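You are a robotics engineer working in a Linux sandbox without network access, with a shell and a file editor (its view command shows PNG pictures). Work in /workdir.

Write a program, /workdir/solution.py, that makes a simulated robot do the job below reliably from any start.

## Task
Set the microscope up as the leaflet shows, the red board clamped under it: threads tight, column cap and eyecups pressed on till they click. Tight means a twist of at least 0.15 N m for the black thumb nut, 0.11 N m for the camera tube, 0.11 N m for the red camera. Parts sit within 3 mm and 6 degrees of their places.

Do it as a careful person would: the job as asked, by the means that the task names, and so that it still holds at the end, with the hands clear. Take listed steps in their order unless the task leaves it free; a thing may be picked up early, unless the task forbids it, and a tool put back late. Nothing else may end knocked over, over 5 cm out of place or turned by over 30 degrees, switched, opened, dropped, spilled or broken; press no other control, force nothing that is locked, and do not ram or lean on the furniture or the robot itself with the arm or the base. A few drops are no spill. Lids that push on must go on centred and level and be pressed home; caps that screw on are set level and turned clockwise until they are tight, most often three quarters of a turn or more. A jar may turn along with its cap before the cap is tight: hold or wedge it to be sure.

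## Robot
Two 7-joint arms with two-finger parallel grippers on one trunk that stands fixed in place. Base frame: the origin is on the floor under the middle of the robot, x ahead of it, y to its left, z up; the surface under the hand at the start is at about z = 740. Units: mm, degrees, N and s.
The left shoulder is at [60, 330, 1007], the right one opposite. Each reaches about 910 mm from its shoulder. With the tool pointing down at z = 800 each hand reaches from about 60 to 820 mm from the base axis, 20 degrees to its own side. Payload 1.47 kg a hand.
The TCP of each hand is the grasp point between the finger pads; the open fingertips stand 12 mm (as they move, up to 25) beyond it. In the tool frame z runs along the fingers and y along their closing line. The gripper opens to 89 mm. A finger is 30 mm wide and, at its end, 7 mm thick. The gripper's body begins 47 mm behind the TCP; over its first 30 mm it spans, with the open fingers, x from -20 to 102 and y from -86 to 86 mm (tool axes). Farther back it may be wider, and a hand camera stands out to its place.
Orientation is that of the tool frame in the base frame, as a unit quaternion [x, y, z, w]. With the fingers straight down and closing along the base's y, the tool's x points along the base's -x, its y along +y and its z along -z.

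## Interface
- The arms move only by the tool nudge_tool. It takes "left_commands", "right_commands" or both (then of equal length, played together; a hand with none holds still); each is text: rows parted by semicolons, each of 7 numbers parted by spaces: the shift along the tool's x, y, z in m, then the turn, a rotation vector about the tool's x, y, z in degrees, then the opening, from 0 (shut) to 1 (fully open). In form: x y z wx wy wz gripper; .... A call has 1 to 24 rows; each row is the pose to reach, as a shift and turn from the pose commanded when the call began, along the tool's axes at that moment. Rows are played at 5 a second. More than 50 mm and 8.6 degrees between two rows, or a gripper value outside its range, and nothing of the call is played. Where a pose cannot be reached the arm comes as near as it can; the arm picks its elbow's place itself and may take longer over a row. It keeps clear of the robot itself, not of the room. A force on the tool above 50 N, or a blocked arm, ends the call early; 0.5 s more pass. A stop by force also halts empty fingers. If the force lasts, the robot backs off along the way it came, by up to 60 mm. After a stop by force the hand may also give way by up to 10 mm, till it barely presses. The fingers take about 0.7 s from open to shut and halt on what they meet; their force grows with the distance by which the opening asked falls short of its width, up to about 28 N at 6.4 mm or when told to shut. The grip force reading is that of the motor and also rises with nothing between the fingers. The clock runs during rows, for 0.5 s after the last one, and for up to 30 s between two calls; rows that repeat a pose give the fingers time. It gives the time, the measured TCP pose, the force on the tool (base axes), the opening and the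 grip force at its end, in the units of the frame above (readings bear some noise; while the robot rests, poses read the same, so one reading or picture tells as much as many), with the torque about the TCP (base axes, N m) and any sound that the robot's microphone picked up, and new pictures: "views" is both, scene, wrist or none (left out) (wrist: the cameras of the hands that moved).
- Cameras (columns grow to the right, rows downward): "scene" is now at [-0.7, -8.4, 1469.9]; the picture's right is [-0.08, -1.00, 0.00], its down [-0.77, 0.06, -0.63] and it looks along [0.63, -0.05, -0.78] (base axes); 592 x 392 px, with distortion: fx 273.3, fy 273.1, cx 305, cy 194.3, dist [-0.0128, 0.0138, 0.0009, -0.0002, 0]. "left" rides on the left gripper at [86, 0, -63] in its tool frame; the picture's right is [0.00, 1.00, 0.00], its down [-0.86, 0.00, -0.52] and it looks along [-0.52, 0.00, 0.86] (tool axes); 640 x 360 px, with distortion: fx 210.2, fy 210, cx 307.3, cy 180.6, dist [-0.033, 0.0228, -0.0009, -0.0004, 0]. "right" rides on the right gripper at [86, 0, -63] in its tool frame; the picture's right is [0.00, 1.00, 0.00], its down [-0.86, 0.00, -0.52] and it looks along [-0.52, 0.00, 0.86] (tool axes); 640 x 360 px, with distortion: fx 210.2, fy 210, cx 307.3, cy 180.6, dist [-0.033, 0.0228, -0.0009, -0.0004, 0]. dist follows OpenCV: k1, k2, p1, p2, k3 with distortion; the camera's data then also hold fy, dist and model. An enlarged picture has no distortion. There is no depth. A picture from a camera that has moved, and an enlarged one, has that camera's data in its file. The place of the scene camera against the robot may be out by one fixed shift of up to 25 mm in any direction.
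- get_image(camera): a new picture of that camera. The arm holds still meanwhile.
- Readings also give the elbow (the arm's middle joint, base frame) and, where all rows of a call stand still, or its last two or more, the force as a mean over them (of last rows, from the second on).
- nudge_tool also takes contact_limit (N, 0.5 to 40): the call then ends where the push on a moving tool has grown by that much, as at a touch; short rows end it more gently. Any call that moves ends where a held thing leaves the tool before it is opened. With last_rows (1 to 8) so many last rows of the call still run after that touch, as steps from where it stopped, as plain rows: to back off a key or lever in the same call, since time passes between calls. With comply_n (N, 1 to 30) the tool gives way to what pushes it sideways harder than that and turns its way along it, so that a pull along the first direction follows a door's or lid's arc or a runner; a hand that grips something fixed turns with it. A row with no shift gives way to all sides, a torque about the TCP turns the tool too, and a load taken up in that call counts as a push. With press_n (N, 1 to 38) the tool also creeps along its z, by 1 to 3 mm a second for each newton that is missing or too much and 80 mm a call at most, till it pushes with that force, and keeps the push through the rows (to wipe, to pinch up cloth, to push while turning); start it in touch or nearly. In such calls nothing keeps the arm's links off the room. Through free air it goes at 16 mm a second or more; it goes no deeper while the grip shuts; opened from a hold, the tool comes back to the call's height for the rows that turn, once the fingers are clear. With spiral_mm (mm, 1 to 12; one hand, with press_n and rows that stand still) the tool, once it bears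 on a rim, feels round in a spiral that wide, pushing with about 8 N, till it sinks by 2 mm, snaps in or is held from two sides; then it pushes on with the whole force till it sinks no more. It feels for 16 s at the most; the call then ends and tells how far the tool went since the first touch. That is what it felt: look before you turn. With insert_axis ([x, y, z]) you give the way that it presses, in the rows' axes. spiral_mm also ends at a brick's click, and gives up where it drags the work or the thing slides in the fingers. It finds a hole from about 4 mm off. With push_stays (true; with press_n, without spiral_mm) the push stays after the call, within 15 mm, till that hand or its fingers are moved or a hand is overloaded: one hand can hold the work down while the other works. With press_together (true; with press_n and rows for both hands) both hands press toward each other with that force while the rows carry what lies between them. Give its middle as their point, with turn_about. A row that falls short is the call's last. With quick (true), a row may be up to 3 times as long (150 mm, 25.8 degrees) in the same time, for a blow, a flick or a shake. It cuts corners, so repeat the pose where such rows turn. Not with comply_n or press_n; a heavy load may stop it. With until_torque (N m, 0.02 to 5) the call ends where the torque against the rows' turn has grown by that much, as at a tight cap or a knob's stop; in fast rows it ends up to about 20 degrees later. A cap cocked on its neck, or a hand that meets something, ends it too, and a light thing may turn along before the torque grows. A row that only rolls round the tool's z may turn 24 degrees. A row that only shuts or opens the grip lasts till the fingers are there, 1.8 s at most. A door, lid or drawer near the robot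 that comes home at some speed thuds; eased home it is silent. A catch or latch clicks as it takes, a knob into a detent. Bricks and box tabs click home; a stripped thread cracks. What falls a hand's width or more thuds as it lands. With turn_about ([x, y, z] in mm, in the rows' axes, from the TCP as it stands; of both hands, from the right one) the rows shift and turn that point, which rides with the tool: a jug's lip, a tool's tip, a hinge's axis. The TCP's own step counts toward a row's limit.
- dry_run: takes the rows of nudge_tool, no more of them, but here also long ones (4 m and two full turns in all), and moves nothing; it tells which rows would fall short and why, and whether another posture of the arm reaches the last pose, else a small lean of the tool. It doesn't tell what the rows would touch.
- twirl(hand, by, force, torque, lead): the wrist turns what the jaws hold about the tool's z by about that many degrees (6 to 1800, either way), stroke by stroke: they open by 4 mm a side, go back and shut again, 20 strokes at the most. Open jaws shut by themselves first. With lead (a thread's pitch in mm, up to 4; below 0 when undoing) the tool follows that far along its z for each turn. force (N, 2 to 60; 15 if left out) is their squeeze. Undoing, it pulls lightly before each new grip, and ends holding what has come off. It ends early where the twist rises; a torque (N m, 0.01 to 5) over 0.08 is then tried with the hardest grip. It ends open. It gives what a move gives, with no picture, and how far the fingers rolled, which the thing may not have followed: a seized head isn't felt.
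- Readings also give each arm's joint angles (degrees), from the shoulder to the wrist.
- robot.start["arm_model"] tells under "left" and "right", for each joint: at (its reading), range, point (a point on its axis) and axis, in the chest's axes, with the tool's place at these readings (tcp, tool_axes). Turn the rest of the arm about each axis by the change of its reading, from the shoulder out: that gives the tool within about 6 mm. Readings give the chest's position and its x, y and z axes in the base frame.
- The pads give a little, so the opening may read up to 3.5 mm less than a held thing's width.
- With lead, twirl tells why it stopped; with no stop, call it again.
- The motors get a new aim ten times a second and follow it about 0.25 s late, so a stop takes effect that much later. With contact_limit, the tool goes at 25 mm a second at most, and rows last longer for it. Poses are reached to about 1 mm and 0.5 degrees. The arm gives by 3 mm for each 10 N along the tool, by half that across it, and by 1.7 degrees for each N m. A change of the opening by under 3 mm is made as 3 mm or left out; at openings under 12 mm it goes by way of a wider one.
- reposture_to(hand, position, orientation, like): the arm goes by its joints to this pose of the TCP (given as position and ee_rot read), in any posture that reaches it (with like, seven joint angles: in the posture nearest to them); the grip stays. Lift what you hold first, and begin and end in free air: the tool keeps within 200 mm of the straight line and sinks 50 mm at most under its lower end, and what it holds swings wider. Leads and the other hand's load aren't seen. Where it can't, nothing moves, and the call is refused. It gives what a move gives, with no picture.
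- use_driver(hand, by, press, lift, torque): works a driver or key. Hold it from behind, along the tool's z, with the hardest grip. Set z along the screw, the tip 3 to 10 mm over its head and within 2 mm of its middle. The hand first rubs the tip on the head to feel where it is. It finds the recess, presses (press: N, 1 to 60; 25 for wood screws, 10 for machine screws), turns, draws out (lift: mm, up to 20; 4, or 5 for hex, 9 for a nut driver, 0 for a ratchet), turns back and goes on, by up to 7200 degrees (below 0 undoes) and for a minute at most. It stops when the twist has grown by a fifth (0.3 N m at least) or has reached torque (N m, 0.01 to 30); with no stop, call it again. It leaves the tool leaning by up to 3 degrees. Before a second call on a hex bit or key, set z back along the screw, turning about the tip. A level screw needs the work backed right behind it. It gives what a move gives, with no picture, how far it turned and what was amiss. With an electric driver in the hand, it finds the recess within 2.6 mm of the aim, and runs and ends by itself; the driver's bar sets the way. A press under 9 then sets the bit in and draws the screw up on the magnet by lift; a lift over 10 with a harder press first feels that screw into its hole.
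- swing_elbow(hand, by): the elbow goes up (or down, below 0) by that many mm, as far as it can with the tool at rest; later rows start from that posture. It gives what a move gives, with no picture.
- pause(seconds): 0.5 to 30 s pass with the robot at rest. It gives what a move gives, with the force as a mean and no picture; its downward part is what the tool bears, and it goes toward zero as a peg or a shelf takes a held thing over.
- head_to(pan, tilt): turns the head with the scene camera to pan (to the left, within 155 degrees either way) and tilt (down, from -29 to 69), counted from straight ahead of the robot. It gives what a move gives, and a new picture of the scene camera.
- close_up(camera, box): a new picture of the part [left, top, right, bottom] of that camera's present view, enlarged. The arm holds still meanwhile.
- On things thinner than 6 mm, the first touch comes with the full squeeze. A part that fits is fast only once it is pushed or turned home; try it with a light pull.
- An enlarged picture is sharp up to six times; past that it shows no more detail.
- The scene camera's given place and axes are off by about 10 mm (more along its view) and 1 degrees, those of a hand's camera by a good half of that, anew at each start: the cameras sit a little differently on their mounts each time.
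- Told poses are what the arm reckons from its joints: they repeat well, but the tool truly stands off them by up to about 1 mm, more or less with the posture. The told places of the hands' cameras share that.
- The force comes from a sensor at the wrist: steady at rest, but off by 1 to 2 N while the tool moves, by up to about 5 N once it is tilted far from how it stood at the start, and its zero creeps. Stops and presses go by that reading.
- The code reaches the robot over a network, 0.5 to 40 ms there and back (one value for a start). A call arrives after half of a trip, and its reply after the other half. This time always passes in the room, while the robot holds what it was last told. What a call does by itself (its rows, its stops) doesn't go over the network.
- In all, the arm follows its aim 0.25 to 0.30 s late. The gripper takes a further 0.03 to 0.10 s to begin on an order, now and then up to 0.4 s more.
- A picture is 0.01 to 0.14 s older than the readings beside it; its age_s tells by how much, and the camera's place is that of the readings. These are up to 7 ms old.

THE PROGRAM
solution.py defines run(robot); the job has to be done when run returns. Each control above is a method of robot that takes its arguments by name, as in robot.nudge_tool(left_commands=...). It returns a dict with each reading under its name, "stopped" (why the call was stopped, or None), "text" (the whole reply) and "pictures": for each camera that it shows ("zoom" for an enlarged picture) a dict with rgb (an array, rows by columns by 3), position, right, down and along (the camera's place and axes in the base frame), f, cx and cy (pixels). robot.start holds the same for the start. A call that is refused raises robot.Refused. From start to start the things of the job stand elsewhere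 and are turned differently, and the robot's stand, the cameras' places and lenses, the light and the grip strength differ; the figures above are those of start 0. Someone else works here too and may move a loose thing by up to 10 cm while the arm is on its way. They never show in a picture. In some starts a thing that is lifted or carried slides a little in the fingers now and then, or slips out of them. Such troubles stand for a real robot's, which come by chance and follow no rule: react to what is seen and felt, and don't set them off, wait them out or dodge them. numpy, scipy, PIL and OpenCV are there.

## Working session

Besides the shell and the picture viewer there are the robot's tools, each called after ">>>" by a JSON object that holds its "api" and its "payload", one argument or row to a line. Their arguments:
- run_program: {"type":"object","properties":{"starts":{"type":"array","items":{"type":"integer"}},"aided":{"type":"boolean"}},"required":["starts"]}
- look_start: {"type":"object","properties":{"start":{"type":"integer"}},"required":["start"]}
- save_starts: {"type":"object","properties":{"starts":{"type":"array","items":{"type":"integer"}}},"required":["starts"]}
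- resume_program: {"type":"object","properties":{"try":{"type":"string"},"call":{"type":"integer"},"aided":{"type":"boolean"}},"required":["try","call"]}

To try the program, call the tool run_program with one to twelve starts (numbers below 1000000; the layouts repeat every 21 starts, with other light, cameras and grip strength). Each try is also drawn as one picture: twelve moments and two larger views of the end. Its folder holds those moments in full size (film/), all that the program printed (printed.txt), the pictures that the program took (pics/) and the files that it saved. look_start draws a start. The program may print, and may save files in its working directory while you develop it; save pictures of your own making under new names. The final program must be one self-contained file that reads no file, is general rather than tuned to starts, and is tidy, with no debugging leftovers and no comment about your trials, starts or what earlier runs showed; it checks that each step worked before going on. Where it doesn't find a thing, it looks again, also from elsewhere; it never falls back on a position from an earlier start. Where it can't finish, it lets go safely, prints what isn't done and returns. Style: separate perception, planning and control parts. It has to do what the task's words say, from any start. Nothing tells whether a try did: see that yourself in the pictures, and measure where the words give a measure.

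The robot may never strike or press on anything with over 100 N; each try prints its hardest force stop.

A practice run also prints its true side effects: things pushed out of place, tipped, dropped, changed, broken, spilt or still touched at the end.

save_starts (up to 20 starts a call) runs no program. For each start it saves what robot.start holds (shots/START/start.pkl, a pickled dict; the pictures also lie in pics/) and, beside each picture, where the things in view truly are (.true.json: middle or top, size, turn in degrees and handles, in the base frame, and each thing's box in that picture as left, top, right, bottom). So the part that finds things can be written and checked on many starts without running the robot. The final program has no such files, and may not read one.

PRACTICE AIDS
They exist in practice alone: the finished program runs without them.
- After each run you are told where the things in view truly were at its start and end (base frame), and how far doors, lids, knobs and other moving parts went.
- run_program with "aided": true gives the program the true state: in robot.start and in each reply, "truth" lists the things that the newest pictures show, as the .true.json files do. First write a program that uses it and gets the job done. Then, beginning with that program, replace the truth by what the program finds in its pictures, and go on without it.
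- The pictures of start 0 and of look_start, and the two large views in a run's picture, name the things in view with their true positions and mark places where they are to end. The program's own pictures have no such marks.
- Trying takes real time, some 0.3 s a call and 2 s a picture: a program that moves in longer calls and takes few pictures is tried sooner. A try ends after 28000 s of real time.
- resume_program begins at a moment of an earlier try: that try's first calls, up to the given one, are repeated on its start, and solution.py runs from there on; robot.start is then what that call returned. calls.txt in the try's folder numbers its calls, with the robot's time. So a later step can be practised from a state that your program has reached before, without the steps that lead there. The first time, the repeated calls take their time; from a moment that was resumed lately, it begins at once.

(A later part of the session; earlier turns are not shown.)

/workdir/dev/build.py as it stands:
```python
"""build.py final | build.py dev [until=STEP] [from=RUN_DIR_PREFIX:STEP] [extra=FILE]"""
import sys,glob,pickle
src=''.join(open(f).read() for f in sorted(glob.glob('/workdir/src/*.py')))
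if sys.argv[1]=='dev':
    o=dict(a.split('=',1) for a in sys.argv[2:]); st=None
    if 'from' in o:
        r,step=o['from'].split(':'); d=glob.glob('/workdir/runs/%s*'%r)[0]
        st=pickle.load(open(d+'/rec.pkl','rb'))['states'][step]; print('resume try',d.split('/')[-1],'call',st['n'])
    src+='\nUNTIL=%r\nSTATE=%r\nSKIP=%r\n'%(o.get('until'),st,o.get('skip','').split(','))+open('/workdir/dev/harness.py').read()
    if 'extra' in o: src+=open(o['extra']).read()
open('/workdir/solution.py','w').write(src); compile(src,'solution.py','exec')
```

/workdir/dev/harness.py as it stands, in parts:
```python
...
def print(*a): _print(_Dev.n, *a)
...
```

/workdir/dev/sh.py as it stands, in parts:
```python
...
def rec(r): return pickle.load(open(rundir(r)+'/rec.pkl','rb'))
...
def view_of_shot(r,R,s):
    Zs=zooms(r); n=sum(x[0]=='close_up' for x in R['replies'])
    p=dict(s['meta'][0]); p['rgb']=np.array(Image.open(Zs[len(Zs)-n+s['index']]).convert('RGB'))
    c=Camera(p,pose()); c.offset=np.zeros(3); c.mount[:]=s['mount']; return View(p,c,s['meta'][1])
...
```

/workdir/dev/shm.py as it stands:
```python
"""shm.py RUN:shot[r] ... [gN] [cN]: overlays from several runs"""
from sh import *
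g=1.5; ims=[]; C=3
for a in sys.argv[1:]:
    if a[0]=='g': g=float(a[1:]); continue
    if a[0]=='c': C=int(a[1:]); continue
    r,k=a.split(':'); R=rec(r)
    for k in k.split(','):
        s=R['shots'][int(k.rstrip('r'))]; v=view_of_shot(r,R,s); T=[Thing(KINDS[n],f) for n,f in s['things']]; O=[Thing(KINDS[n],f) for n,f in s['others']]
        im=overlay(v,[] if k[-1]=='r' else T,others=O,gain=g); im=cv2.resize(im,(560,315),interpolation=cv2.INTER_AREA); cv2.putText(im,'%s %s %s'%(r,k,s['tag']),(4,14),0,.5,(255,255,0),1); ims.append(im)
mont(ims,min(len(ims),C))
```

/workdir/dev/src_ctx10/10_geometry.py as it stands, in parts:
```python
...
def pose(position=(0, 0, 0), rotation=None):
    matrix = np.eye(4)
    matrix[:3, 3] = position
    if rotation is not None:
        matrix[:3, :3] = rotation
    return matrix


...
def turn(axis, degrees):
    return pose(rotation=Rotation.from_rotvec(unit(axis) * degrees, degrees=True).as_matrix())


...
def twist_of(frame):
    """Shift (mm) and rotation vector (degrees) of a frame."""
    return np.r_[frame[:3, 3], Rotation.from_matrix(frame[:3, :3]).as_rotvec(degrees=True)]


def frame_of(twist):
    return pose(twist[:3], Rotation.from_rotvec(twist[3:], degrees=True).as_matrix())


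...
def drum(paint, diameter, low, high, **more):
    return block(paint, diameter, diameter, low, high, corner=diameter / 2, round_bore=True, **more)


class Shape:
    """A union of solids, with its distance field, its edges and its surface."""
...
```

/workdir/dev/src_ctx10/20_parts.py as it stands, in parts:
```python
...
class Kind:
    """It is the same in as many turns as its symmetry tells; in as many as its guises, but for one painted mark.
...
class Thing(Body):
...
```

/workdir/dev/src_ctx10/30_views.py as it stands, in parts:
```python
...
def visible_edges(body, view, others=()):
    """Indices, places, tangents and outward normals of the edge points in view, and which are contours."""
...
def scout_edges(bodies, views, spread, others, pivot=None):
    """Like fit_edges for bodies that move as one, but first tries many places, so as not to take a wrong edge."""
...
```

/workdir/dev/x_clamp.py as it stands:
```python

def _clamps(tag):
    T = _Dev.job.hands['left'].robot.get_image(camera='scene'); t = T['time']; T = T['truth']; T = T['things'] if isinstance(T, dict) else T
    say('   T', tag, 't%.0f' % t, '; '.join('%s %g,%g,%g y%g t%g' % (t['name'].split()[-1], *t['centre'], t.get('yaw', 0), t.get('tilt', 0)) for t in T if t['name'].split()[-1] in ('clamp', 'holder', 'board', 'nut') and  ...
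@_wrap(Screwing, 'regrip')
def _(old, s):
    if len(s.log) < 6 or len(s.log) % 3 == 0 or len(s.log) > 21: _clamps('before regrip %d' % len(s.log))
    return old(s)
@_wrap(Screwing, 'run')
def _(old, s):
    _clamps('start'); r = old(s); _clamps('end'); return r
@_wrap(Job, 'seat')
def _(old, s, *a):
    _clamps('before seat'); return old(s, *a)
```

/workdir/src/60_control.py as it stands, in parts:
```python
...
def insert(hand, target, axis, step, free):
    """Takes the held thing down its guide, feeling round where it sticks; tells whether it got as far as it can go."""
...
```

```bash
cd /workdir/dev; sed -i "s/t = T\['time'\]/t = _Dev.replies[-2][2].get('time', 0)/" x_clamp.py; cat ../runs/021_start3/log.txt | cut -c1-200 | head -20; cat /tmp/la.txt | cut -c1-200 | awk '{print}' | grep -c . ; grep -E "\[|Error" /tmp/la.txt | cut -c1-220; python3 build.py dev until=sleeve "from=020_start3:left nut" extra=x_clamp.py
```

```text
== left nut  call 126  real 178s
 plan 9.0s nut right w24 g14/1.2 (776,-150,740 l15 r152 o38)>(601,-45,783 l15 r112 o31)
  #127 t238 nudge r15 p(750.5 -172.0 909.7) F(0.4 -0.3 -0.1) T(0.05 0.05 0.02) w88.8 g0  
 refit nut True (774.9 -150.6 746.5) tilt 0.0 d (-1.6 0.0 -0.0) a0.0 q(0.79 0.69 0.88 0.63 0.77) shot 0
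  #129 t240 nudge r3 p(762.4 -158.8 833.2) F(0.1 0.1 0.1) T(-0.02 0.02 0.00) w38.0 g0  
 refit nut True (775.4 -150.7 746.5) tilt 0.0 d (0.6 -0.1 0.0) a0.0 q(0.67 0.67) shot 1
  #131 t241 nudge r1 p(769.9 -154.6 805.3) F(0.2 -0.2 -0.5) T(0.05 0.00 0.01) w38.0 g0  
  #132 t244 nudge r12 p(777.3 -149.6 771.0) F(0.3 -0.1 -0.2) T(0.02 0.04 0.02) w38.0 g0 {'contact_limit': 6} 
  #133 t245 nudge r1 p(777.1 -149.6 771.1) F(0.5 -0.4 -0.1) T(0.08 0.07 0.04) w23.9 g28  
  #134 t248 nudge r9 p(777.0 -149.3 810.6) F(0.3 -0.2 -0.4) T(0.04 0.03 0.02) w23.9 g28 {'contact_limit': 18} 
 TRUTH holder 602,-90,777 y90 t0; board 602,-90,776 y-90 t0; clamp 601,-47,780 y89 t0; clamp 601,-134,780 y-90 t0
Traceback (most recent call last):
  File "solution.py", line 2788, in run
    try: _run(rec)
         ~~~~^^^^^
  File "solution.py", line 2639, in run
    job.do(step)
    ~~~~~~^^^^^^
  File "solution.py", line 2701, in new
    _Dev.qs = []; return f(old, *a, **k)
88
start5 72 nut 1 True 0.8s d0.0 a0 ratio 1.00  [(0.73, 1.0, 35.0, 0.3, 1.0), (0.57, 1.0, 35.0, 0.31, 177.0), (0.68, 0.5, 14.0, 0.32, 19.0), (0.63, 0.5, 16.0, 0.35, 164.0)]
start5 73 nut 2 True 0.2s d0.0 a0 ratio 1.00  [(0.93, 1.0, 38.0, 0.34, 0.0), (0.68, 1.0, 35.0, 0.37, 178.0), (0.93, 1.0, 38.0, 0.35, 1.0), (0.63, 1.0, 34.0, 0.34, 179.0)]
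start5 78 nut 1 True 0.4s d4.7 a54 ratio 1.62 CHANGED [(0.45, 1.0, 21.0, 0.38, 1.0), (0.36, 1.0, 19.0, 0.38, 176.0), (0.67, 0.9, 34.0, 0.38, 54.0), (0.47, 0.9, 30.0, 0.38, 127.0)]
start5 79 nut 2 True 0.4s d0.1 a0 ratio 1.06  [(0.42, 1.0, 18.0, 0.34, 0.0), (0.34, 0.9, 17.0, 0.33, 172.0), (0.45, 0.9, 19.0, 0.36, 75.0), (0.32, 0.9, 14.0, 0.37, 105.0)]
start5 81 nut 1 True 0.2s d3.7 a46 ratio 1.26 CHANGED [(0.51, 1.0, 23.0, 0.38, 0.0), (0.39, 1.0, 24.0, 0.39, 177.0), (0.74, 0.7, 29.0, 0.38, 45.0), (0.53, 0.5, 19.0, 0.4, 136.0)]
start5 82 nut 2 True 0.3s d3.4 a44 ratio 0.73 CHANGED [(0.65, 0.9, 26.0, 0.33, 43.0), (0.6, 0.5, 19.0, 0.33, 135.0), (0.71, 0.5, 16.0, 0.34, 19.0), (0.42, 0.5, 12.0, 0.37, 168.0)]
start5 111 nut 1 True 0.2s d7.9 a180 ratio 1.36 CHANGED [(0.58, 1.0, 22.0, 0.37, 1.0), (0.52, 1.0, 30.0, 0.36, 179.0), (0.43, 1.0, 14.0, 0.42, 88.0), (0.36, 1.0, 12.0, 0.43, 87.0)]
start5 136 nut 1 True 0.2s d0.9 a180 ratio 1.23 CHANGED [(0.6, 1.0, 26.0, 0.35, 0.0), (0.55, 1.0, 32.0, 0.37, 180.0), (0.63, 0.9, 24.0, 0.39, 25.0), (0.52, 0.9, 26.0, 0.4, 153.0)]
start5 137 nut 2 True 0.2s d0.2 a0 ratio 1.03  [(0.62, 1.0, 32.0, 0.31, 0.0), (0.58, 1.0, 33.0, 0.37, 179.0), (0.49, 0.9, 21.0, 0.36, 45.0), (0.37, 0.9, 18.0, 0.37, 131.0)]
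start5 163 nut 2 True 0.2s d0.3 a0 ratio 1.12  [(0.53, 1.0, 26.0, 0.14, 0.0), (0.47, 1.0, 29.0, 0.15, 180.0), (0.41, 0.9, 14.0, 0.15, 64.0), (0.35, 0.9, 16.0, 0.18, 117.0)]
start11 50 nut 1 True 0.2s d0.1 a0 ratio 0.95  [(0.71, 1.0, 37.0, 0.32, 0.0), (0.55, 1.0, 35.0, 0.36, 177.0), (0.56, 1.0, 27.0, 0.33, 37.0), (0.38, 0.5, 12.0, 0.33, 138.0)]
start11 51 nut 2 True 0.2s d0.1 a0 ratio 0.86  [(0.74, 1.0, 42.0, 0.34, 1.0), (0.52, 1.0, 36.0, 0.34, 178.0), (0.51, 0.5, 13.0, 0.34, 58.0), (0.36, 0.5, 10.0, 0.34, 125.0)]
start11 56 nut 1 True 0.2s d0.1 a0 ratio 0.94  [(0.7, 1.0, 31.0, 0.3, 1.0), (0.58, 1.0, 28.0, 0.37, 177.0), (0.82, 0.9, 29.0, 0.35, 11.0), (0.59, 0.9, 26.0, 0.37, 166.0)]
start11 82 nut 1 False 0.4s d0.0 a0 ratio 1.33  [(0.26, 1.0, 3.0, -0.41, 95.0), (0.24, 0.9, 4.0, -0.35, 83.0), (0.18, 0.9, 1.0, -0.42, 98.0), (0.24, 0.9, 3.0, -0.38, 82.0)]
start11 107 nut 1 True 0.3s d1.0 a174 ratio 1.73 CHANGED [(0.46, 1.0, 15.0, 0.17, 87.0), (0.72, 0.9, 26.0, 0.22, 96.0), (0.73, 0.9, 22.0, 0.21, 96.0), (0.46, 1.0, 13.0, 0.19, 87.0)]
start11 132 nut 1 True 0.3s d0.0 a0 ratio 1.18  [(0.69, 1.0, 28.0, 0.29, 86.0), (0.47, 1.0, 14.0, 0.18, 94.0), (0.46, 1.0, 17.0, 0.14, 92.0), (0.89, 1.0, 33.0, 0.29, 88.0)]
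start9 50 nut 1 True 0.2s d0.1 a0 ratio 0.89  [(0.7, 1.0, 36.0, 0.36, 1.0), (0.51, 1.0, 32.0, 0.36, 180.0), (0.6, 0.5, 14.0, 0.34, 28.0), (0.4, 0.5, 11.0, 0.34, 147.0)]
start9 51 nut 2 True 0.2s d0.1 a0 ratio 0.89  [(0.74, 1.0, 44.0, 0.34, 1.0), (0.53, 1.0, 39.0, 0.37, 178.0), (0.52, 0.5, 13.0, 0.38, 49.0), (0.37, 0.5, 11.0, 0.39, 131.0)]
start9 56 nut 1 True 0.2s d0.1 a0 ratio 0.93  [(0.74, 1.0, 40.0, 0.32, 0.0), (0.57, 1.0, 37.0, 0.34, 177.0), (0.53, 0.9, 22.0, 0.35, 42.0), (0.39, 0.5, 11.0, 0.35, 135.0)]
start9 57 nut 2 True 0.2s d0.0 a0 ratio 0.81  [(0.74, 1.0, 42.0, 0.35, 0.0), (0.5, 1.0, 34.0, 0.36, 177.0), (0.49, 0.5, 12.0, 0.38, 63.0), (0.34, 0.5, 9.0, 0.38, 122.0)]
start9 96 cap 1 True 1.0s d3.9 a170 ratio 1.73 CHANGED [(0.45, 1.0, 49.0, 0.36, 175.0), (0.73, 0.9, 85.0, 0.29, 13.0), (0.3, 0.5, 13.0, 0.33, 123.0), (0.07, 0.5, 0.0, 0.2, 53.0)]
start9 165 cap 1 True 0.3s d6.0 a180 ratio 1.15 CHANGED [(0.72, 1.0, 65.0, 0.34, 1.0), (0.74, 1.0, 75.0, 0.38, 179.0), (0.6, 0.9, 46.0, 0.35, 10.0), (0.68, 0.9, 53.0, 0.38, 168.0)]
start9 166 cap 2 True 0.4s d4.9 a176 ratio 1.60 CHANGED [(0.49, 1.0, 43.0, 0.37, 1.0), (0.6, 1.0, 69.0, 0.35, 177.0), (0.54, 0.9, 45.0, 0.37, 8.0), (0.12, 0.9, 0.0, 0.23, 169.0)]
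start0 50 nut 1 True 0.2s d0.1 a0 ratio 0.89  [(0.69, 1.0, 35.0, 0.35, 1.0), (0.48, 1.0, 31.0, 0.37, 177.0), (0.51, 0.8, 18.0, 0.36, 35.0), (0.3, 0.5, 7.0, 0.36, 140.0)]
start0 51 nut 2 True 0.2s d0.1 a0 ratio 0.97  [(0.78, 1.0, 34.0, 0.32, 0.0), (0.63, 1.0, 33.0, 0.36, 179.0), (0.86, 0.5, 17.0, 0.32, 9.0), (0.6, 0.5, 15.0, 0.32, 166.0)]
start0 53 nut 1 True 0.2s d0.1 a0 ratio 0.97  [(0.73, 1.0, 37.0, 0.3, 0.0), (0.55, 0.9, 36.0, 0.33, 176.0), (0.53, 1.0, 25.0, 0.32, 40.0), (0.39, 0.5, 12.0, 0.31, 136.0)]
start0 54 nut 2 True 0.2s d0.0 a0 ratio 0.88  [(0.76, 1.0, 42.0, 0.34, 1.0), (0.55, 1.0, 37.0, 0.35, 177.0), (0.48, 0.5, 12.0, 0.35, 66.0), (0.34, 0.5, 9.0, 0.37, 115.0)]
start0 59 nut 1 True 0.2s d0.1 a0 ratio 0.88  [(0.74, 1.0, 41.0, 0.34, 0.0), (0.54, 1.0, 36.0, 0.37, 178.0), (0.54, 1.0, 25.0, 0.34, 40.0), (0.4, 0.5, 12.0, 0.35, 135.0)]
start0 60 nut 2 True 0.2s d0.1 a0 ratio 0.83  [(0.78, 1.0, 46.0, 0.34, 1.0), (0.56, 0.9, 38.0, 0.34, 176.0), (0.51, 0.5, 13.0, 0.34, 65.0), (0.36, 0.5, 10.0, 0.35, 116.0)]
start0 81 nut 1 True 0.2s d0.0 a0 ratio 1.00  [(0.72, 1.0, 36.0, 0.42, 0.0), (0.56, 1.0, 36.0, 0.42, 178.0), (0.57, 1.0, 27.0, 0.41, 39.0), (0.43, 0.9, 22.0, 0.43, 141.0)]
start0 82 nut 2 True 0.2s d0.0 a0 ratio 0.83  [(0.75, 1.0, 42.0, 0.41, 0.0), (0.51, 1.0, 35.0, 0.41, 177.0), (0.51, 0.9, 22.0, 0.43, 65.0), (0.34, 0.9, 16.0, 0.44, 115.0)]
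start0 107 nut 1 True 0.2s d0.0 a0 ratio 0.97  [(0.72, 1.0, 37.0, 0.41, 0.0), (0.56, 1.0, 36.0, 0.41, 177.0), (0.58, 1.0, 28.0, 0.4, 39.0), (0.43, 0.9, 22.0, 0.42, 141.0)]
start0 108 nut 2 True 0.2s d0.0 a0 ratio 0.86  [(0.76, 1.0, 43.0, 0.41, 1.0), (0.53, 1.0, 37.0, 0.42, 177.0), (0.49, 0.9, 21.0, 0.44, 65.0), (0.3, 0.9, 12.0, 0.43, 119.0)]
start0 138 cap 1 True 0.2s d0.0 a0 ratio 0.92  [(0.65, 1.0, 65.0, 0.39, 2.0), (0.76, 0.9, 60.0, 0.37, 176.0), (0.51, 0.5, 23.0, 0.4, 8.0), (0.07, 0.9, 0.0, 0.22, 168.0)]
start2 72 nut 1 True 0.2s d0.1 a0 ratio 0.97  [(0.75, 1.0, 39.0, 0.35, 0.0), (0.59, 1.0, 38.0, 0.37, 178.0), (0.58, 1.0, 27.0, 0.32, 38.0), (0.39, 0.5, 12.0, 0.34, 138.0)]
start2 73 nut 2 True 0.2s d0.0 a0 ratio 0.84  [(0.76, 1.0, 44.0, 0.33, 1.0), (0.55, 0.9, 37.0, 0.34, 176.0), (0.49, 0.5, 12.0, 0.33, 58.0), (0.35, 0.5, 10.0, 0.36, 124.0)]
start2 78 nut 1 True 0.2s d0.1 a0 ratio 0.84  [(0.76, 1.0, 44.0, 0.34, 0.0), (0.56, 0.9, 37.0, 0.34, 176.0), (0.54, 0.9, 22.0, 0.32, 43.0), (0.41, 0.5, 13.0, 0.33, 134.0)]
start2 79 nut 2 True 0.2s d0.0 a0 ratio 0.86  [(0.76, 1.0, 43.0, 0.33, 0.0), (0.53, 1.0, 37.0, 0.33, 177.0), (0.51, 0.5, 12.0, 0.33, 65.0), (0.35, 0.5, 10.0, 0.35, 120.0)]
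start2 158 cap 1 True 0.3s d0.0 a0 ratio 1.12  [(0.72, 1.0, 88.0, 0.4, 5.0), (0.83, 0.9, 99.0, 0.43, 168.0), (0.25, 0.9, 12.0, 0.39, 70.0), (0.36, 0.9, 25.0, 0.37, 103.0)]
start2 159 cap 2 True 0.5s d2.3 a8 ratio 0.92  [(0.67, 0.9, 76.0, 0.39, 13.0), (0.62, 0.9, 70.0, 0.33, 173.0), (0.57, 0.9, 42.0, 0.27, 114.0), (0.42, 0.5, 17.0, 0.25, 80.0)]
start10 99 nut 1 True 0.2s d0.1 a0 ratio 0.92  [(0.74, 1.0, 39.0, 0.34, 0.0), (0.57, 1.0, 36.0, 0.36, 178.0), (0.57, 1.0, 28.0, 0.34, 37.0), (0.43, 0.5, 12.0, 0.34, 141.0)]
start10 100 nut 2 True 0.2s d0.0 a0 ratio 0.86  [(0.77, 1.0, 44.0, 0.35, 1.0), (0.54, 1.0, 38.0, 0.36, 177.0), (0.51, 0.5, 13.0, 0.36, 60.0), (0.37, 0.5, 11.0, 0.39, 123.0)]
start10 105 nut 1 True 0.2s d0.1 a0 ratio 1.00  [(0.69, 1.0, 35.0, 0.34, 0.0), (0.54, 1.0, 35.0, 0.36, 177.0), (0.57, 1.0, 27.0, 0.33, 37.0), (0.39, 0.5, 12.0, 0.34, 138.0)]
start10 159 cap 1 True 0.5s d0.7 a179 ratio 1.26 CHANGED [(0.52, 0.9, 61.0, 0.41, 7.0), (0.73, 0.9, 77.0, 0.44, 167.0), (0.33, 0.9, 28.0, 0.41, 68.0), (0.39, 0.9, 34.0, 0.41, 109.0)]
start10 160 cap 2 True 0.3s d0.3 a0 ratio 0.92  [(0.75, 0.9, 96.0, 0.42, 13.0), (0.75, 0.9, 88.0, 0.43, 167.0), (0.35, 0.9, 32.0, 0.38, 100.0), (0.38, 0.9, 34.0, 0.36, 78.0)]
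start3 50 nut 1 True 0.2s d0.0 a0 ratio 1.03  [(0.79, 1.0, 33.0, 0.31, 1.0), (0.68, 1.0, 34.0, 0.35, 179.0), (0.89, 0.5, 18.0, 0.34, 8.0), (0.62, 0.5, 15.0, 0.35, 169.0)]
start3 51 nut 2 True 0.2s d0.1 a0 ratio 0.89  [(0.7, 1.0, 35.0, 0.33, 1.0), (0.5, 1.0, 31.0, 0.3, 177.0), (0.63, 0.5, 13.0, 0.3, 27.0), (0.38, 0.5, 10.0, 0.33, 147.0)]
start3 57 nut 2 True 0.2s d0.1 a0 ratio 0.83  [(0.72, 1.0, 42.0, 0.29, 0.0), (0.54, 1.0, 35.0, 0.31, 177.0), (0.53, 0.9, 21.0, 0.33, 40.0), (0.37, 0.5, 11.0, 0.33, 134.0)]
start6 50 nut 1 True 0.2s d0.0 a0 ratio 0.93  [(0.73, 1.0, 41.0, 0.3, 0.0), (0.58, 1.0, 38.0, 0.31, 177.0), (0.53, 1.0, 25.0, 0.3, 41.0), (0.41, 0.5, 13.0, 0.3, 135.0)]
start6 51 nut 2 True 0.2s d0.1 a0 ratio 0.85  [(0.74, 1.0, 41.0, 0.34, 0.0), (0.54, 0.9, 35.0, 0.35, 176.0), (0.51, 0.5, 13.0, 0.35, 65.0), (0.36, 0.5, 10.0, 0.36, 117.0)]
start6 56 nut 1 True 0.2s d0.0 a0 ratio 0.95  [(0.74, 1.0, 39.0, 0.3, 0.0), (0.55, 1.0, 37.0, 0.3, 176.0), (0.57, 1.0, 26.0, 0.32, 43.0), (0.37, 0.9, 17.0, 0.32, 134.0)]
start7 56 nut 1 True 0.2s d0.1 a0 ratio 1.00  [(0.74, 1.0, 38.0, 0.35, 0.0), (0.58, 1.0, 38.0, 0.37, 177.0), (0.59, 1.0, 27.0, 0.35, 38.0), (0.44, 0.5, 13.0, 0.37, 141.0)]
start7 57 nut 2 True 0.2s d0.1 a0 ratio 0.91  [(0.77, 1.0, 44.0, 0.35, 1.0), (0.56, 1.0, 40.0, 0.37, 177.0), (0.49, 0.5, 12.0, 0.35, 64.0), (0.37, 0.5, 11.0, 0.37, 121.0)]
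start7 62 nut 1 True 0.2s d0.1 a0 ratio 0.86  [(0.74, 1.0, 42.0, 0.33, 0.0), (0.56, 1.0, 36.0, 0.34, 177.0), (0.53, 1.0, 25.0, 0.33, 41.0), (0.41, 0.5, 13.0, 0.32, 135.0)]
start7 63 nut 2 True 0.2s d0.0 a0 ratio 0.84  [(0.76, 1.0, 43.0, 0.31, 0.0), (0.53, 1.0, 36.0, 0.33, 177.0), (0.52, 0.5, 13.0, 0.33, 64.0), (0.38, 0.5, 11.0, 0.34, 122.0)]
start7 82 tube 1 True 0.2s d0.0 a0 ratio 1.02  [(0.77, 1.0, 51.0, 0.38, 90.0), (0.65, 1.0, 41.0, 0.33, 90.0), (0.66, 1.0, 41.0, 0.32, 91.0), (0.79, 1.0, 52.0, 0.38, 89.0)]
start7 83 tube 2 True 0.2s d0.0 a0 ratio 1.00  [(0.8, 1.0, 52.0, 0.39, 90.0), (0.7, 1.0, 45.0, 0.32, 90.0), (0.69, 0.9, 38.0, 0.32, 91.0), (0.8, 1.0, 52.0, 0.37, 89.0)]
start7 93 cap 1 True 0.3s d0.0 a0 ratio 0.82  [(0.58, 1.0, 77.0, 0.41, 2.0), (0.58, 1.0, 63.0, 0.41, 179.0), (0.38, 0.5, 21.0, 0.4, 75.0), (0.39, 0.5, 20.0, 0.36, 103.0)]
start7 94 cap 2 True 0.3s d0.0 a0 ratio 1.02  [(0.62, 1.0, 84.0, 0.41, 0.0), (0.68, 1.0, 86.0, 0.41, 180.0), (0.37, 1.0, 39.0, 0.36, 92.0), (0.4, 1.0, 41.0, 0.33, 88.0)]
resume try 020_start3 call 126
```

>>> {"api": "resume_program", "payload": {
  "try": "020_start3",
  "call": 126,
  "aided": true
}}

```text
start 3: the program ran to its end; ended at 734 s after 308 calls; force stops 0; side effects: none; picture: runs/022_start3/film.png
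truly, at the start (base frame, mm): blue board holder middle [664.0, -289.0, 757.0], turned 93.0 degrees; red logic board middle [543.0, -279.0, 755.0], turned -91.0 degrees; toe clamp middle [542.0, -359.0, 757.0], turned -91.0 degrees; toe clamp middle [541.0, -426.0, 757.0], turned -91.0 degrees; height sleeve middle [829.0, -50.0, 795.0], turned -96.0 degrees; focus arm middle [767.0, 360.0, 776.0], turned -154.0 degrees; zoom body middle [807.0, 111.0, 794.0], turned -121.0 degrees; binocular head middle [582.0, 142.0, 791.0], turned -90.0 degrees; eyepiece middle [527.0, 351.0, 764.0], turned 125.0 degrees; eyepiece middle [466.0, 31.0, 764.0], turned 20.0 degrees; spot lamp middle [625.0, -517.0, 787.0], turned 112.0 degrees; spot lamp middle [689.0, -449.0, 787.0], turned 176.0 degrees; black thumb nut middle [748.0, -421.0, 746.0], turned -15.0 degrees; black thumb nut middle [776.0, -151.0, 746.0], turned 100.0 degrees; column cap middle [489.0, -458.0, 754.0], turned -56.0 degrees; rubber eyecup middle [767.0, -275.0, 747.0], turned 138.0 degrees
truly, at the end (base frame, mm): blue board holder middle [602.0, -90.0, 777.0], turned 90.0 degrees; red logic board middle [602.0, -90.0, 776.0], turned -91.0 degrees; toe clamp middle [602.0, -47.0, 780.0], turned 87.0 degrees; toe clamp middle [603.0, -133.0, 780.0], turned -96.0 degrees; height sleeve middle [829.0, -50.0, 795.0], turned -96.0 degrees; focus arm middle [767.0, 360.0, 776.0], turned -154.0 degrees; zoom body middle [807.0, 111.0, 794.0], turned -121.0 degrees; binocular head middle [582.0, 142.0, 791.0], turned -90.0 degrees; eyepiece middle [527.0, 351.0, 764.0], turned 125.0 degrees; eyepiece middle [466.0, 31.0, 764.0], turned 20.0 degrees; spot lamp middle [625.0, -517.0, 787.0], turned 112.0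 degrees; spot lamp middle [689.0, -449.0, 787.0], turned 176.0 degrees; black thumb nut middle [602.0, -134.0, 791.0], turned 131.0 degrees; black thumb nut middle [602.0, -46.0, 791.0], turned 121.0 degrees; column cap middle [489.0, -458.0, 754.0], turned -56.0 degrees; rubber eyecup middle [767.0, -275.0, 747.0], turned 138.0 degrees
434 calls 434 placed 6 real 775s
```

```bash
cd /workdir/dev; grep -E "^   T|screw|==|TROUBLE|Error|check" ../runs/022_start3/log.txt | cut -c1-260; python3 shm.py 020_start9:96r,165r,166r,165 020_start2:158r,159r 020_start10:159r,160r 020_start5:162r,163r,137r 020_start0:138r g2.2 c300
```

```text
== left nut  call 126  real 0s
   T before seat t247 holder 602,-90,777 y90 t0; board 602,-90,776 y-90 t0; clamp 601,-47,780 y89 t0; clamp 601,-134,780 y-90 t0; nut 775,-151,787 y101 t0
   T start t259 holder 601,-90,778 y90 t0; board 601,-90,776 y-90 t0; clamp 601,-47,781 y88 t0; clamp 601,-134,781 y-89 t0; nut 601,-46,797 y152 t0
   T before regrip 0 t265 holder 602,-90,777 y90 t0; board 601,-90,776 y-90 t0; clamp 601,-47,780 y88 t0; clamp 601,-134,780 y-89 t0; nut 602,-46,797 y62 t0
   T before regrip 1 t273 holder 602,-90,778 y90 t0; board 601,-90,776 y-90 t0; clamp 601,-47,781 y88 t0; clamp 601,-134,780 y-89 t0; nut 602,-46,797 y-28 t0
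   T before regrip 2 t282 holder 602,-90,777 y90 t0; board 601,-90,776 y-90 t0; clamp 601,-47,780 y88 t0; clamp 601,-134,780 y-89 t0; nut 601,-46,796 y-118 t0
   T before regrip 3 t289 holder 602,-90,777 y90 t0; board 601,-90,776 y-90 t0; clamp 601,-47,780 y88 t0; clamp 601,-134,780 y-89 t0; nut 602,-46,796 y152 t0
   T before regrip 4 t298 holder 602,-90,778 y90 t0; board 601,-90,776 y-90 t0; clamp 601,-47,780 y89 t0; clamp 601,-134,780 y-89 t0; nut 601,-46,796 y62 t0
   T before regrip 5 t305 holder 602,-90,778 y90 t0; board 602,-90,776 y-90 t0; clamp 601,-47,781 y88 t0; clamp 601,-134,780 y-89 t0; nut 602,-46,796 y-28 t0
   T before regrip 6 t313 holder 602,-90,778 y90 t0; board 602,-90,776 y-90 t0; clamp 601,-47,781 y88 t0; clamp 601,-134,780 y-89 t0; nut 602,-46,795 y-117 t0
   T before regrip 9 t336 holder 602,-90,778 y90 t0; board 601,-90,776 y-90 t0; clamp 601,-47,781 y88 t0; clamp 601,-134,781 y-89 t0; nut 602,-46,795 y-27 t0
   T before regrip 12 t360 holder 602,-90,777 y90 t0; board 601,-90,776 y-90 t0; clamp 601,-47,780 y88 t0; clamp 601,-134,780 y-89 t0; nut 602,-46,794 y64 t0
   T before regrip 15 t386 holder 602,-90,778 y90 t0; board 601,-90,776 y-90 t0; clamp 601,-47,781 y88 t0; clamp 601,-134,780 y-89 t0; nut 601,-46,793 y156 t0
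   T before regrip 18 t409 holder 602,-90,778 y90 t0; board 602,-90,776 y-90 t0; clamp 602,-47,780 y88 t0; clamp 601,-134,780 y-89 t0; nut 602,-46,792 y-114 t0
   T before regrip 21 t433 holder 602,-90,778 y90 t0; board 601,-90,776 y-90 t0; clamp 601,-47,781 y88 t0; clamp 601,-134,780 y-89 t0; nut 602,-46,791 y-23 t0
   T before regrip 22 t441 holder 602,-90,777 y90 t0; board 601,-90,776 y-90 t0; clamp 601,-47,780 y88 t0; clamp 601,-134,780 y-89 t0; nut 602,-46,791 y-112 t0
   T before regrip 23 t448 holder 602,-90,777 y90 t0; board 601,-90,776 y-90 t0; clamp 601,-47,780 y88 t0; clamp 601,-134,780 y-89 t0; nut 602,-46,791 y159 t0
 screw 0.253 idle (0.02 -0.00) calls 141-267 strokes 24 angle 48 went (0.9 0.5 -7.1) twists 0 0 0 -1 1 -2 2 -0 -1 -3 1 -1 1 4 -2 1 -2 -0 -2 2 -1 -0 -2 -2 0 6 -4 12 9 7 9 13 11 12 6 13 9 20 25 20 34 F (1 1 1) (0 0 0) (-0 1 -0) (-1 0 -0) (-0 -0 0)
   T end t466 holder 602,-90,778 y90 t0; board 602,-89,776 y-90 t0; clamp 601,-47,780 y87 t1; clamp 603,-133,781 y-96 t1; nut 602,-46,791 y121 t0
== right nut  call 273  real 328s
   T before seat t499 holder 602,-90,777 y90 t0; board 602,-89,776 y-90 t0; clamp 601,-47,780 y88 t1; clamp 603,-133,780 y-96 t0; nut 748,-421,786 y-15 t0; nut 602,-46,791 y121 t0
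   T start t513 holder 602,-89,777 y90 t0; board 602,-89,776 y-90 t0; clamp 601,-46,780 y88 t1; clamp 603,-132,780 y-95 t0; nut 602,-133,797 y178 t0; nut 602,-45,791 y121 t0
   T before regrip 0 t519 holder 601,-89,778 y90 t0; board 602,-89,776 y-90 t0; clamp 601,-46,780 y88 t1; clamp 603,-132,781 y-96 t0; nut 601,-133,797 y88 t0; nut 601,-45,791 y121 t0
   T before regrip 1 t527 holder 602,-89,778 y90 t1; board 602,-89,777 y-90 t1; clamp 601,-46,781 y88 t2; clamp 603,-132,781 y-95 t1; nut 602,-133,797 y-2 t1; nut 602,-45,791 y121 t1
   T before regrip 2 t535 holder 602,-90,778 y90 t1; board 602,-89,777 y-90 t1; clamp 601,-47,781 y87 t1; clamp 603,-133,781 y-96 t1; nut 601,-134,797 y-93 t1; nut 602,-46,791 y121 t1
   T before regrip 3 t543 holder 602,-90,778 y90 t1; board 602,-90,777 y-90 t1; clamp 601,-47,781 y87 t1; clamp 603,-133,781 y-96 t1; nut 601,-134,796 y177 t1; nut 602,-46,791 y121 t1
   T before regrip 4 t550 holder 602,-90,778 y90 t1; board 602,-90,777 y-90 t1; clamp 601,-47,781 y87 t2; clamp 603,-133,781 y-96 t1; nut 601,-134,796 y86 t1; nut 602,-46,791 y121 t1
   T before regrip 5 t558 holder 602,-90,778 y90 t1; board 602,-89,777 y-91 t1; clamp 601,-47,781 y87 t1; clamp 602,-133,781 y-96 t1; nut 601,-134,796 y-4 t1; nut 602,-46,791 y121 t1
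   T before regrip 6 t566 holder 602,-90,778 y90 t1; board 602,-90,777 y-90 t1; clamp 601,-47,781 y87 t1; clamp 603,-133,781 y-96 t1; nut 601,-134,796 y-94 t1; nut 602,-46,791 y121 t1
   T before regrip 9 t590 holder 602,-90,778 y90 t2; board 602,-89,777 y-91 t1; clamp 601,-47,781 y87 t2; clamp 602,-133,781 y-96 t2; nut 601,-134,795 y-5 t2; nut 602,-46,792 y121 t2
   T before regrip 12 t613 holder 602,-90,778 y90 t1; board 602,-89,777 y-91 t1; clamp 601,-47,781 y87 t1; clamp 602,-133,781 y-96 t1; nut 601,-134,794 y83 t1; nut 602,-46,791 y121 t1
   T before regrip 15 t636 holder 602,-90,778 y90 t1; board 602,-89,776 y-91 t1; clamp 601,-47,781 y87 t1; clamp 603,-133,781 y-96 t1; nut 601,-134,793 y172 t1; nut 602,-46,791 y121 t1
   T before regrip 18 t660 holder 602,-90,778 y90 t1; board 602,-90,777 y-91 t1; clamp 601,-47,781 y87 t1; clamp 602,-133,781 y-96 t1; nut 601,-134,793 y-99 t1; nut 602,-46,791 y121 t1
   T before regrip 21 t684 holder 602,-90,778 y90 t1; board 602,-89,776 y-91 t1; clamp 601,-47,781 y87 t1; clamp 603,-133,781 y-96 t1; nut 601,-134,792 y-11 t1; nut 602,-46,791 y121 t1
   T before regrip 22 t691 holder 602,-90,778 y90 t1; board 602,-89,777 y-91 t1; clamp 601,-47,781 y87 t1; clamp 603,-133,781 y-96 t1; nut 601,-134,792 y-101 t1; nut 602,-46,791 y121 t1
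   T before regrip 23 t704 holder 602,-90,778 y90 t1; board 602,-89,776 y-90 t1; clamp 601,-47,781 y87 t1; clamp 603,-133,781 y-96 t1; nut 602,-134,791 y168 t1; nut 602,-46,791 y121 t1
 screw 0.234 idle (0.01 0.01) calls 289-428 strokes 24 angle 69 went (-0.6 0.1 -6.9) twists -3 -2 -0 0 -1 2 -2 3 -2 2 -2 1 -1 3 1 2 1 2 -2 1 0 -5 8 6 11 7 12 12 16 15 15 19 17 19 22 19 22 18 19 30 16 17 17 19 15 15 16 21 23 27 F (-1 -1 4) (-2 -3 2) (-0 0 3) (-
   T end t728 holder 602,-90,778 y90 t0; board 602,-90,776 y-91 t0; clamp 602,-47,780 y87 t1; clamp 603,-133,780 y-96 t1; nut 602,-134,791 y131 t0; nut 602,-46,791 y121 t0
== sleeve  call 434  real 775s
```

View /tmp/m.png

```text
read_image /tmp/m.png failed: ret.returncode=1, ret.stderr=b'convert: the picture is 6720x315 pixels; each side may be at most 4096\n'
```

```bash
cd /workdir/dev; cat shm.py | head -20; python3 shm.py 020_start9:96r,165r,166r,165 020_start2:158r,159r 020_start10:159r,160r 020_start5:162r,163r,137r 020_start0:138r g2.2 c4; python3 -c "
from PIL import Image; print(Image.open('/tmp/m.png').size)"
```

```text
"""shm.py RUN:shot[r] ... [gN] [cN]: overlays from several runs"""
from sh import *
g=1.5; ims=[]; C=3
for a in sys.argv[1:]:
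    if a[0]=='g': g=float(a[1:]); continue
    if a[0]=='c': C=int(a[1:]); continue
    r,k=a.split(':'); R=rec(r)
    for k in k.split(','):
        s=R['shots'][int(k.rstrip('r'))]; v=view_of_shot(r,R,s); T=[Thing(KINDS[n],f) for n,f in s['things']]; O=[Thing(KINDS[n],f) for n,f in s['others']]
        im=overlay(v,[] if k[-1]=='r' else T,others=O,gain=g); im=cv2.resize(im,(560,315),interpolation=cv2.INTER_AREA); cv2.putText(im,'%s %s %s'%(r,k,s['tag']),(4,14),0,.5,(255,255,0),1); ims.append(im)
mont(ims,min(len(ims),C))
(2240, 945)
```

View /tmp/m.png

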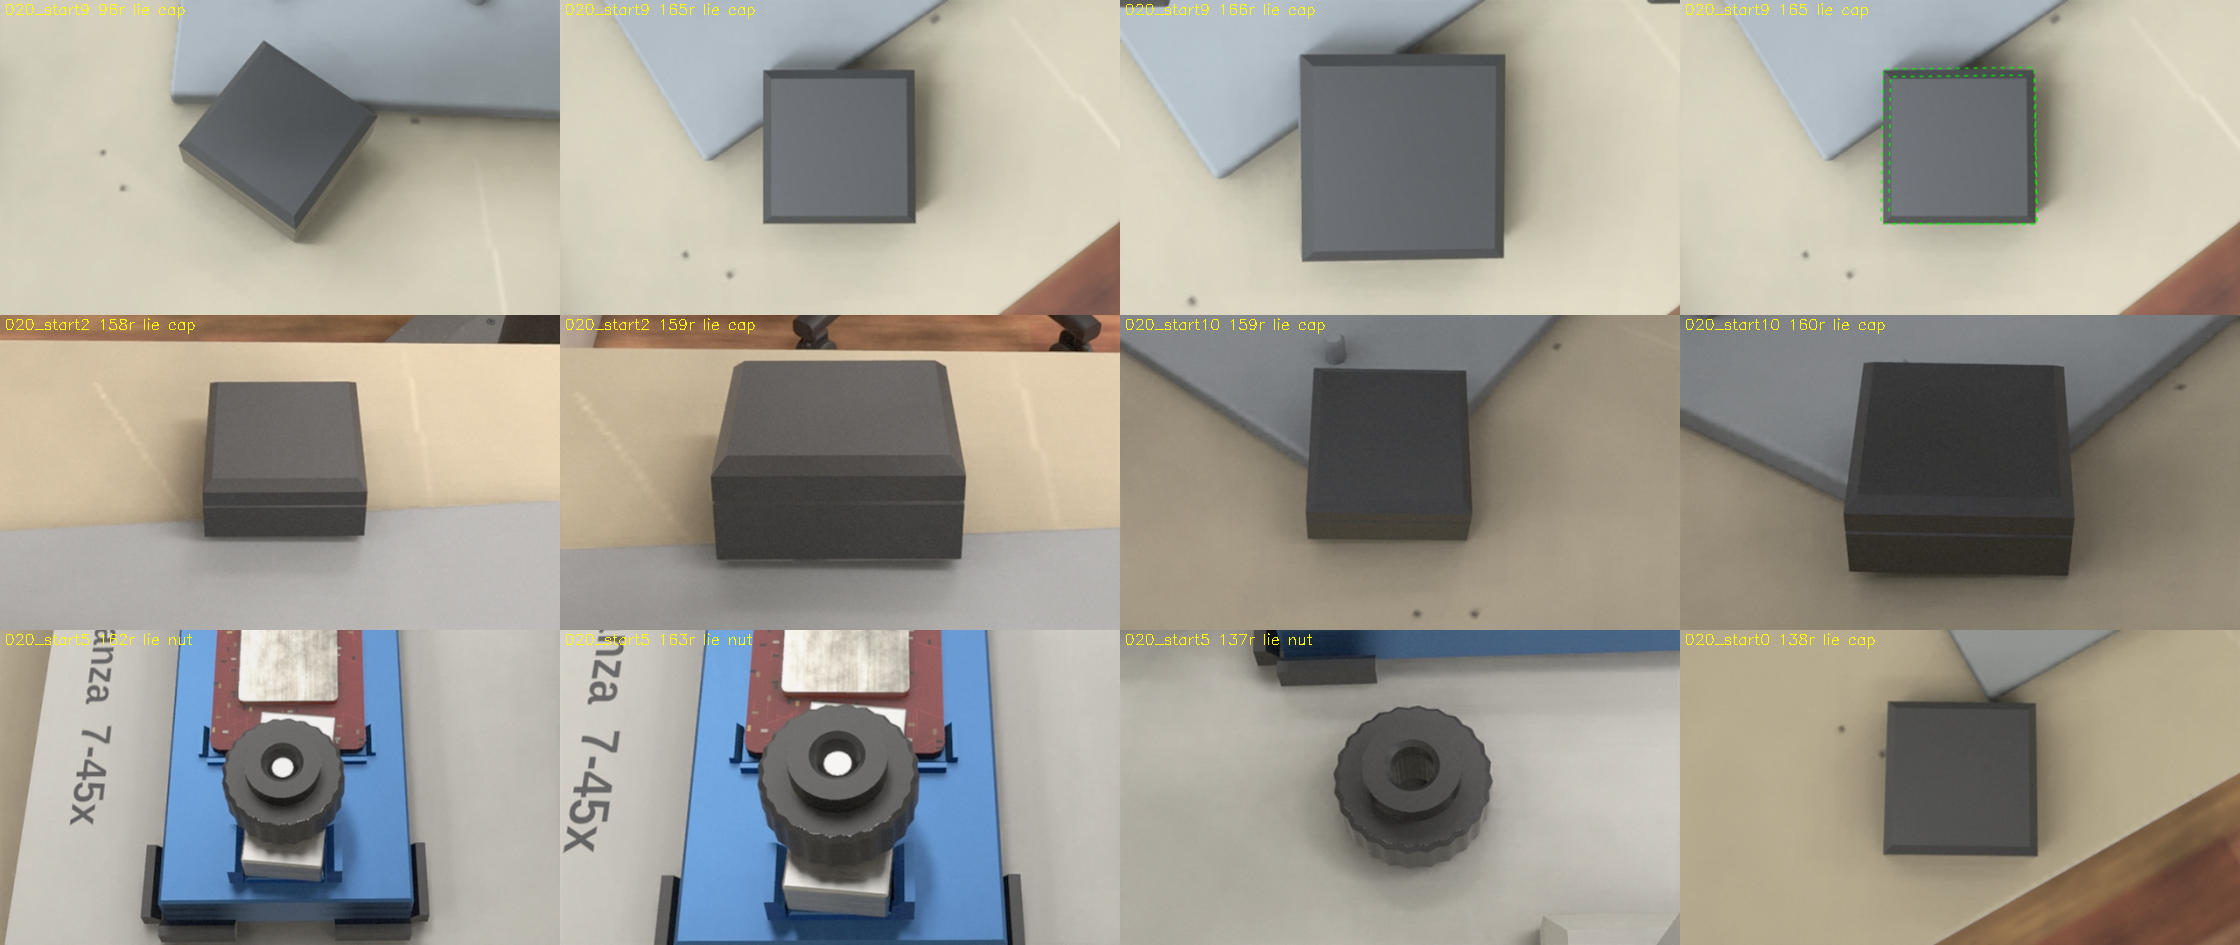

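```bash
cd /workdir/dev; cat > /tmp/n1.py <<'EOF'
import sys; sys.path.insert(0,'/workdir/dev')
from sh import *
R=rec('020_start5'); S=R['shots']; V=[]
for i in (111,136,137,162,163):
    s=S[i]; v=view_of_shot('020_start5',R,s); f=frame_of(twist_of(s['things'][0][1])); V.append((v,f))
R2=rec('020_start9'); U=[]
for i in (50,51,56,57):
    s=R2['shots'][i]; U.append((view_of_shot('020_start9',R2,s),frame_of(twist_of(s['things'][0][1]))))
def test(d=14,h=4,b=4,b2=3.2,D=24,H=13,fl=0.8,cf=0):
    sh=Shape([drum('dark',d,0,h,bore=b,fillet=cf),drum('dark',D,h,H,bore=b2,fillet=fl)],spacing=2); k=Kind('n',sh,24); out=[]
    for VV in (V,U):
      o=[]
      for v,f in VV:
        c=[]
        for flip in (0,180):
            t=Thing(k,f@pose(sh.centre)@turn(X,flip)@pose(-sh.centre)); s=scout_edges([t],[v],np.array((2.5,2.5,2.5,6,6,3)),[]); c.append((s,(s-.15)*len(visible_edges(t,v)[0])))
        o.append((c[0][0],c[1][0],c[1][1]/c[0][1]))
      out.append(np.array(o))
    return 'down: sup up %.2f down %.2f ratios %s | up: sup %.2f %.2f ratios %s'%(*out[0].mean(0)[:2],out[0][:,2],*out[1].mean(0)[:2],out[1][:,2])
for kw in [{},dict(d=14.5),dict(d=15),dict(d=14.5,h=3),dict(d=14.5,h=5),dict(d=14.5,b=3.5),dict(d=14.5,b=4.4),dict(d=14.5,b2=3.6),dict(d=14.5,b2=4),dict(d=14.5,D=23.5),dict(d=14.5,fl=0.3),dict(d=14.5,H=12)]: print(kw,test(**kw),flush=True)
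EOF
export OMP_NUM_THREADS=1; python3 /tmp/n1.py
```

```text
{} down: sup up 0.60 down 0.54 ratios [1.12 1.12 1.2  1.21 1.24] | up: sup 0.74 0.53 ratios [0.84 0.9  0.93 0.82]
{'d': 14.5} down: sup up 0.61 down 0.54 ratios [1.23 1.18 1.18 1.27 1.25] | up: sup 0.74 0.51 ratios [0.85 0.91 0.91 0.8 ]
{'d': 15} down: sup up 0.61 down 0.55 ratios [1.27 1.19 1.22 1.24 1.28] | up: sup 0.74 0.51 ratios [0.85 0.91 0.91 0.81]
{'d': 14.5, 'h': 3} down: sup up 0.60 down 0.47 ratios [0.99 1.08 1.13 0.88 1.  ] | up: sup 0.72 0.52 ratios [0.86 0.98 0.93 0.94]
{'d': 14.5, 'h': 5} down: sup up 0.62 down 0.55 ratios [1.03 1.11 1.23 1.1  1.25] | up: sup 0.74 0.48 ratios [0.82 0.81 0.66 0.72]
{'d': 14.5, 'b': 3.5} down: sup up 0.60 down 0.51 ratios [1.02 1.06 1.25 1.14 1.26] | up: sup 0.72 0.53 ratios [0.93 0.93 0.92 0.83]
{'d': 14.5, 'b': 4.4} down: sup up 0.61 down 0.50 ratios [1.18 1.11 1.08 0.96 1.11] | up: sup 0.74 0.52 ratios [0.86 0.92 0.89 0.87]
{'d': 14.5, 'b2': 3.6} down: sup up 0.58 down 0.52 ratios [1.19 1.27 1.18 1.24 1.17] | up: sup 0.67 0.47 ratios [0.89 0.82 0.93 0.9 ]
{'d': 14.5, 'b2': 4} down: sup up 0.54 down 0.51 ratios [1.23 1.07 1.2  1.32 1.26] | up: sup 0.57 0.46 ratios [0.97 0.86 0.98 0.99]
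{'d': 14.5, 'D': 23.5} down: sup up 0.61 down 0.51 ratios [1.21 1.06 1.12 0.85 1.22] | up: sup 0.72 0.47 ratios [0.68 0.83 0.76 0.76]
{'d': 14.5, 'fl': 0.3} down: sup up 0.60 down 0.53 ratios [1.21 1.13 1.12 1.17 1.3 ] | up: sup 0.72 0.51 ratios [0.9  0.92 0.94 0.83]
{'d': 14.5, 'H': 12} down: sup up 0.63 down 0.50 ratios [0.87 1.11 1.18 0.75 1.21] | up: sup 0.72 0.48 ratios [0.83 0.87 0.81 0.78]
```

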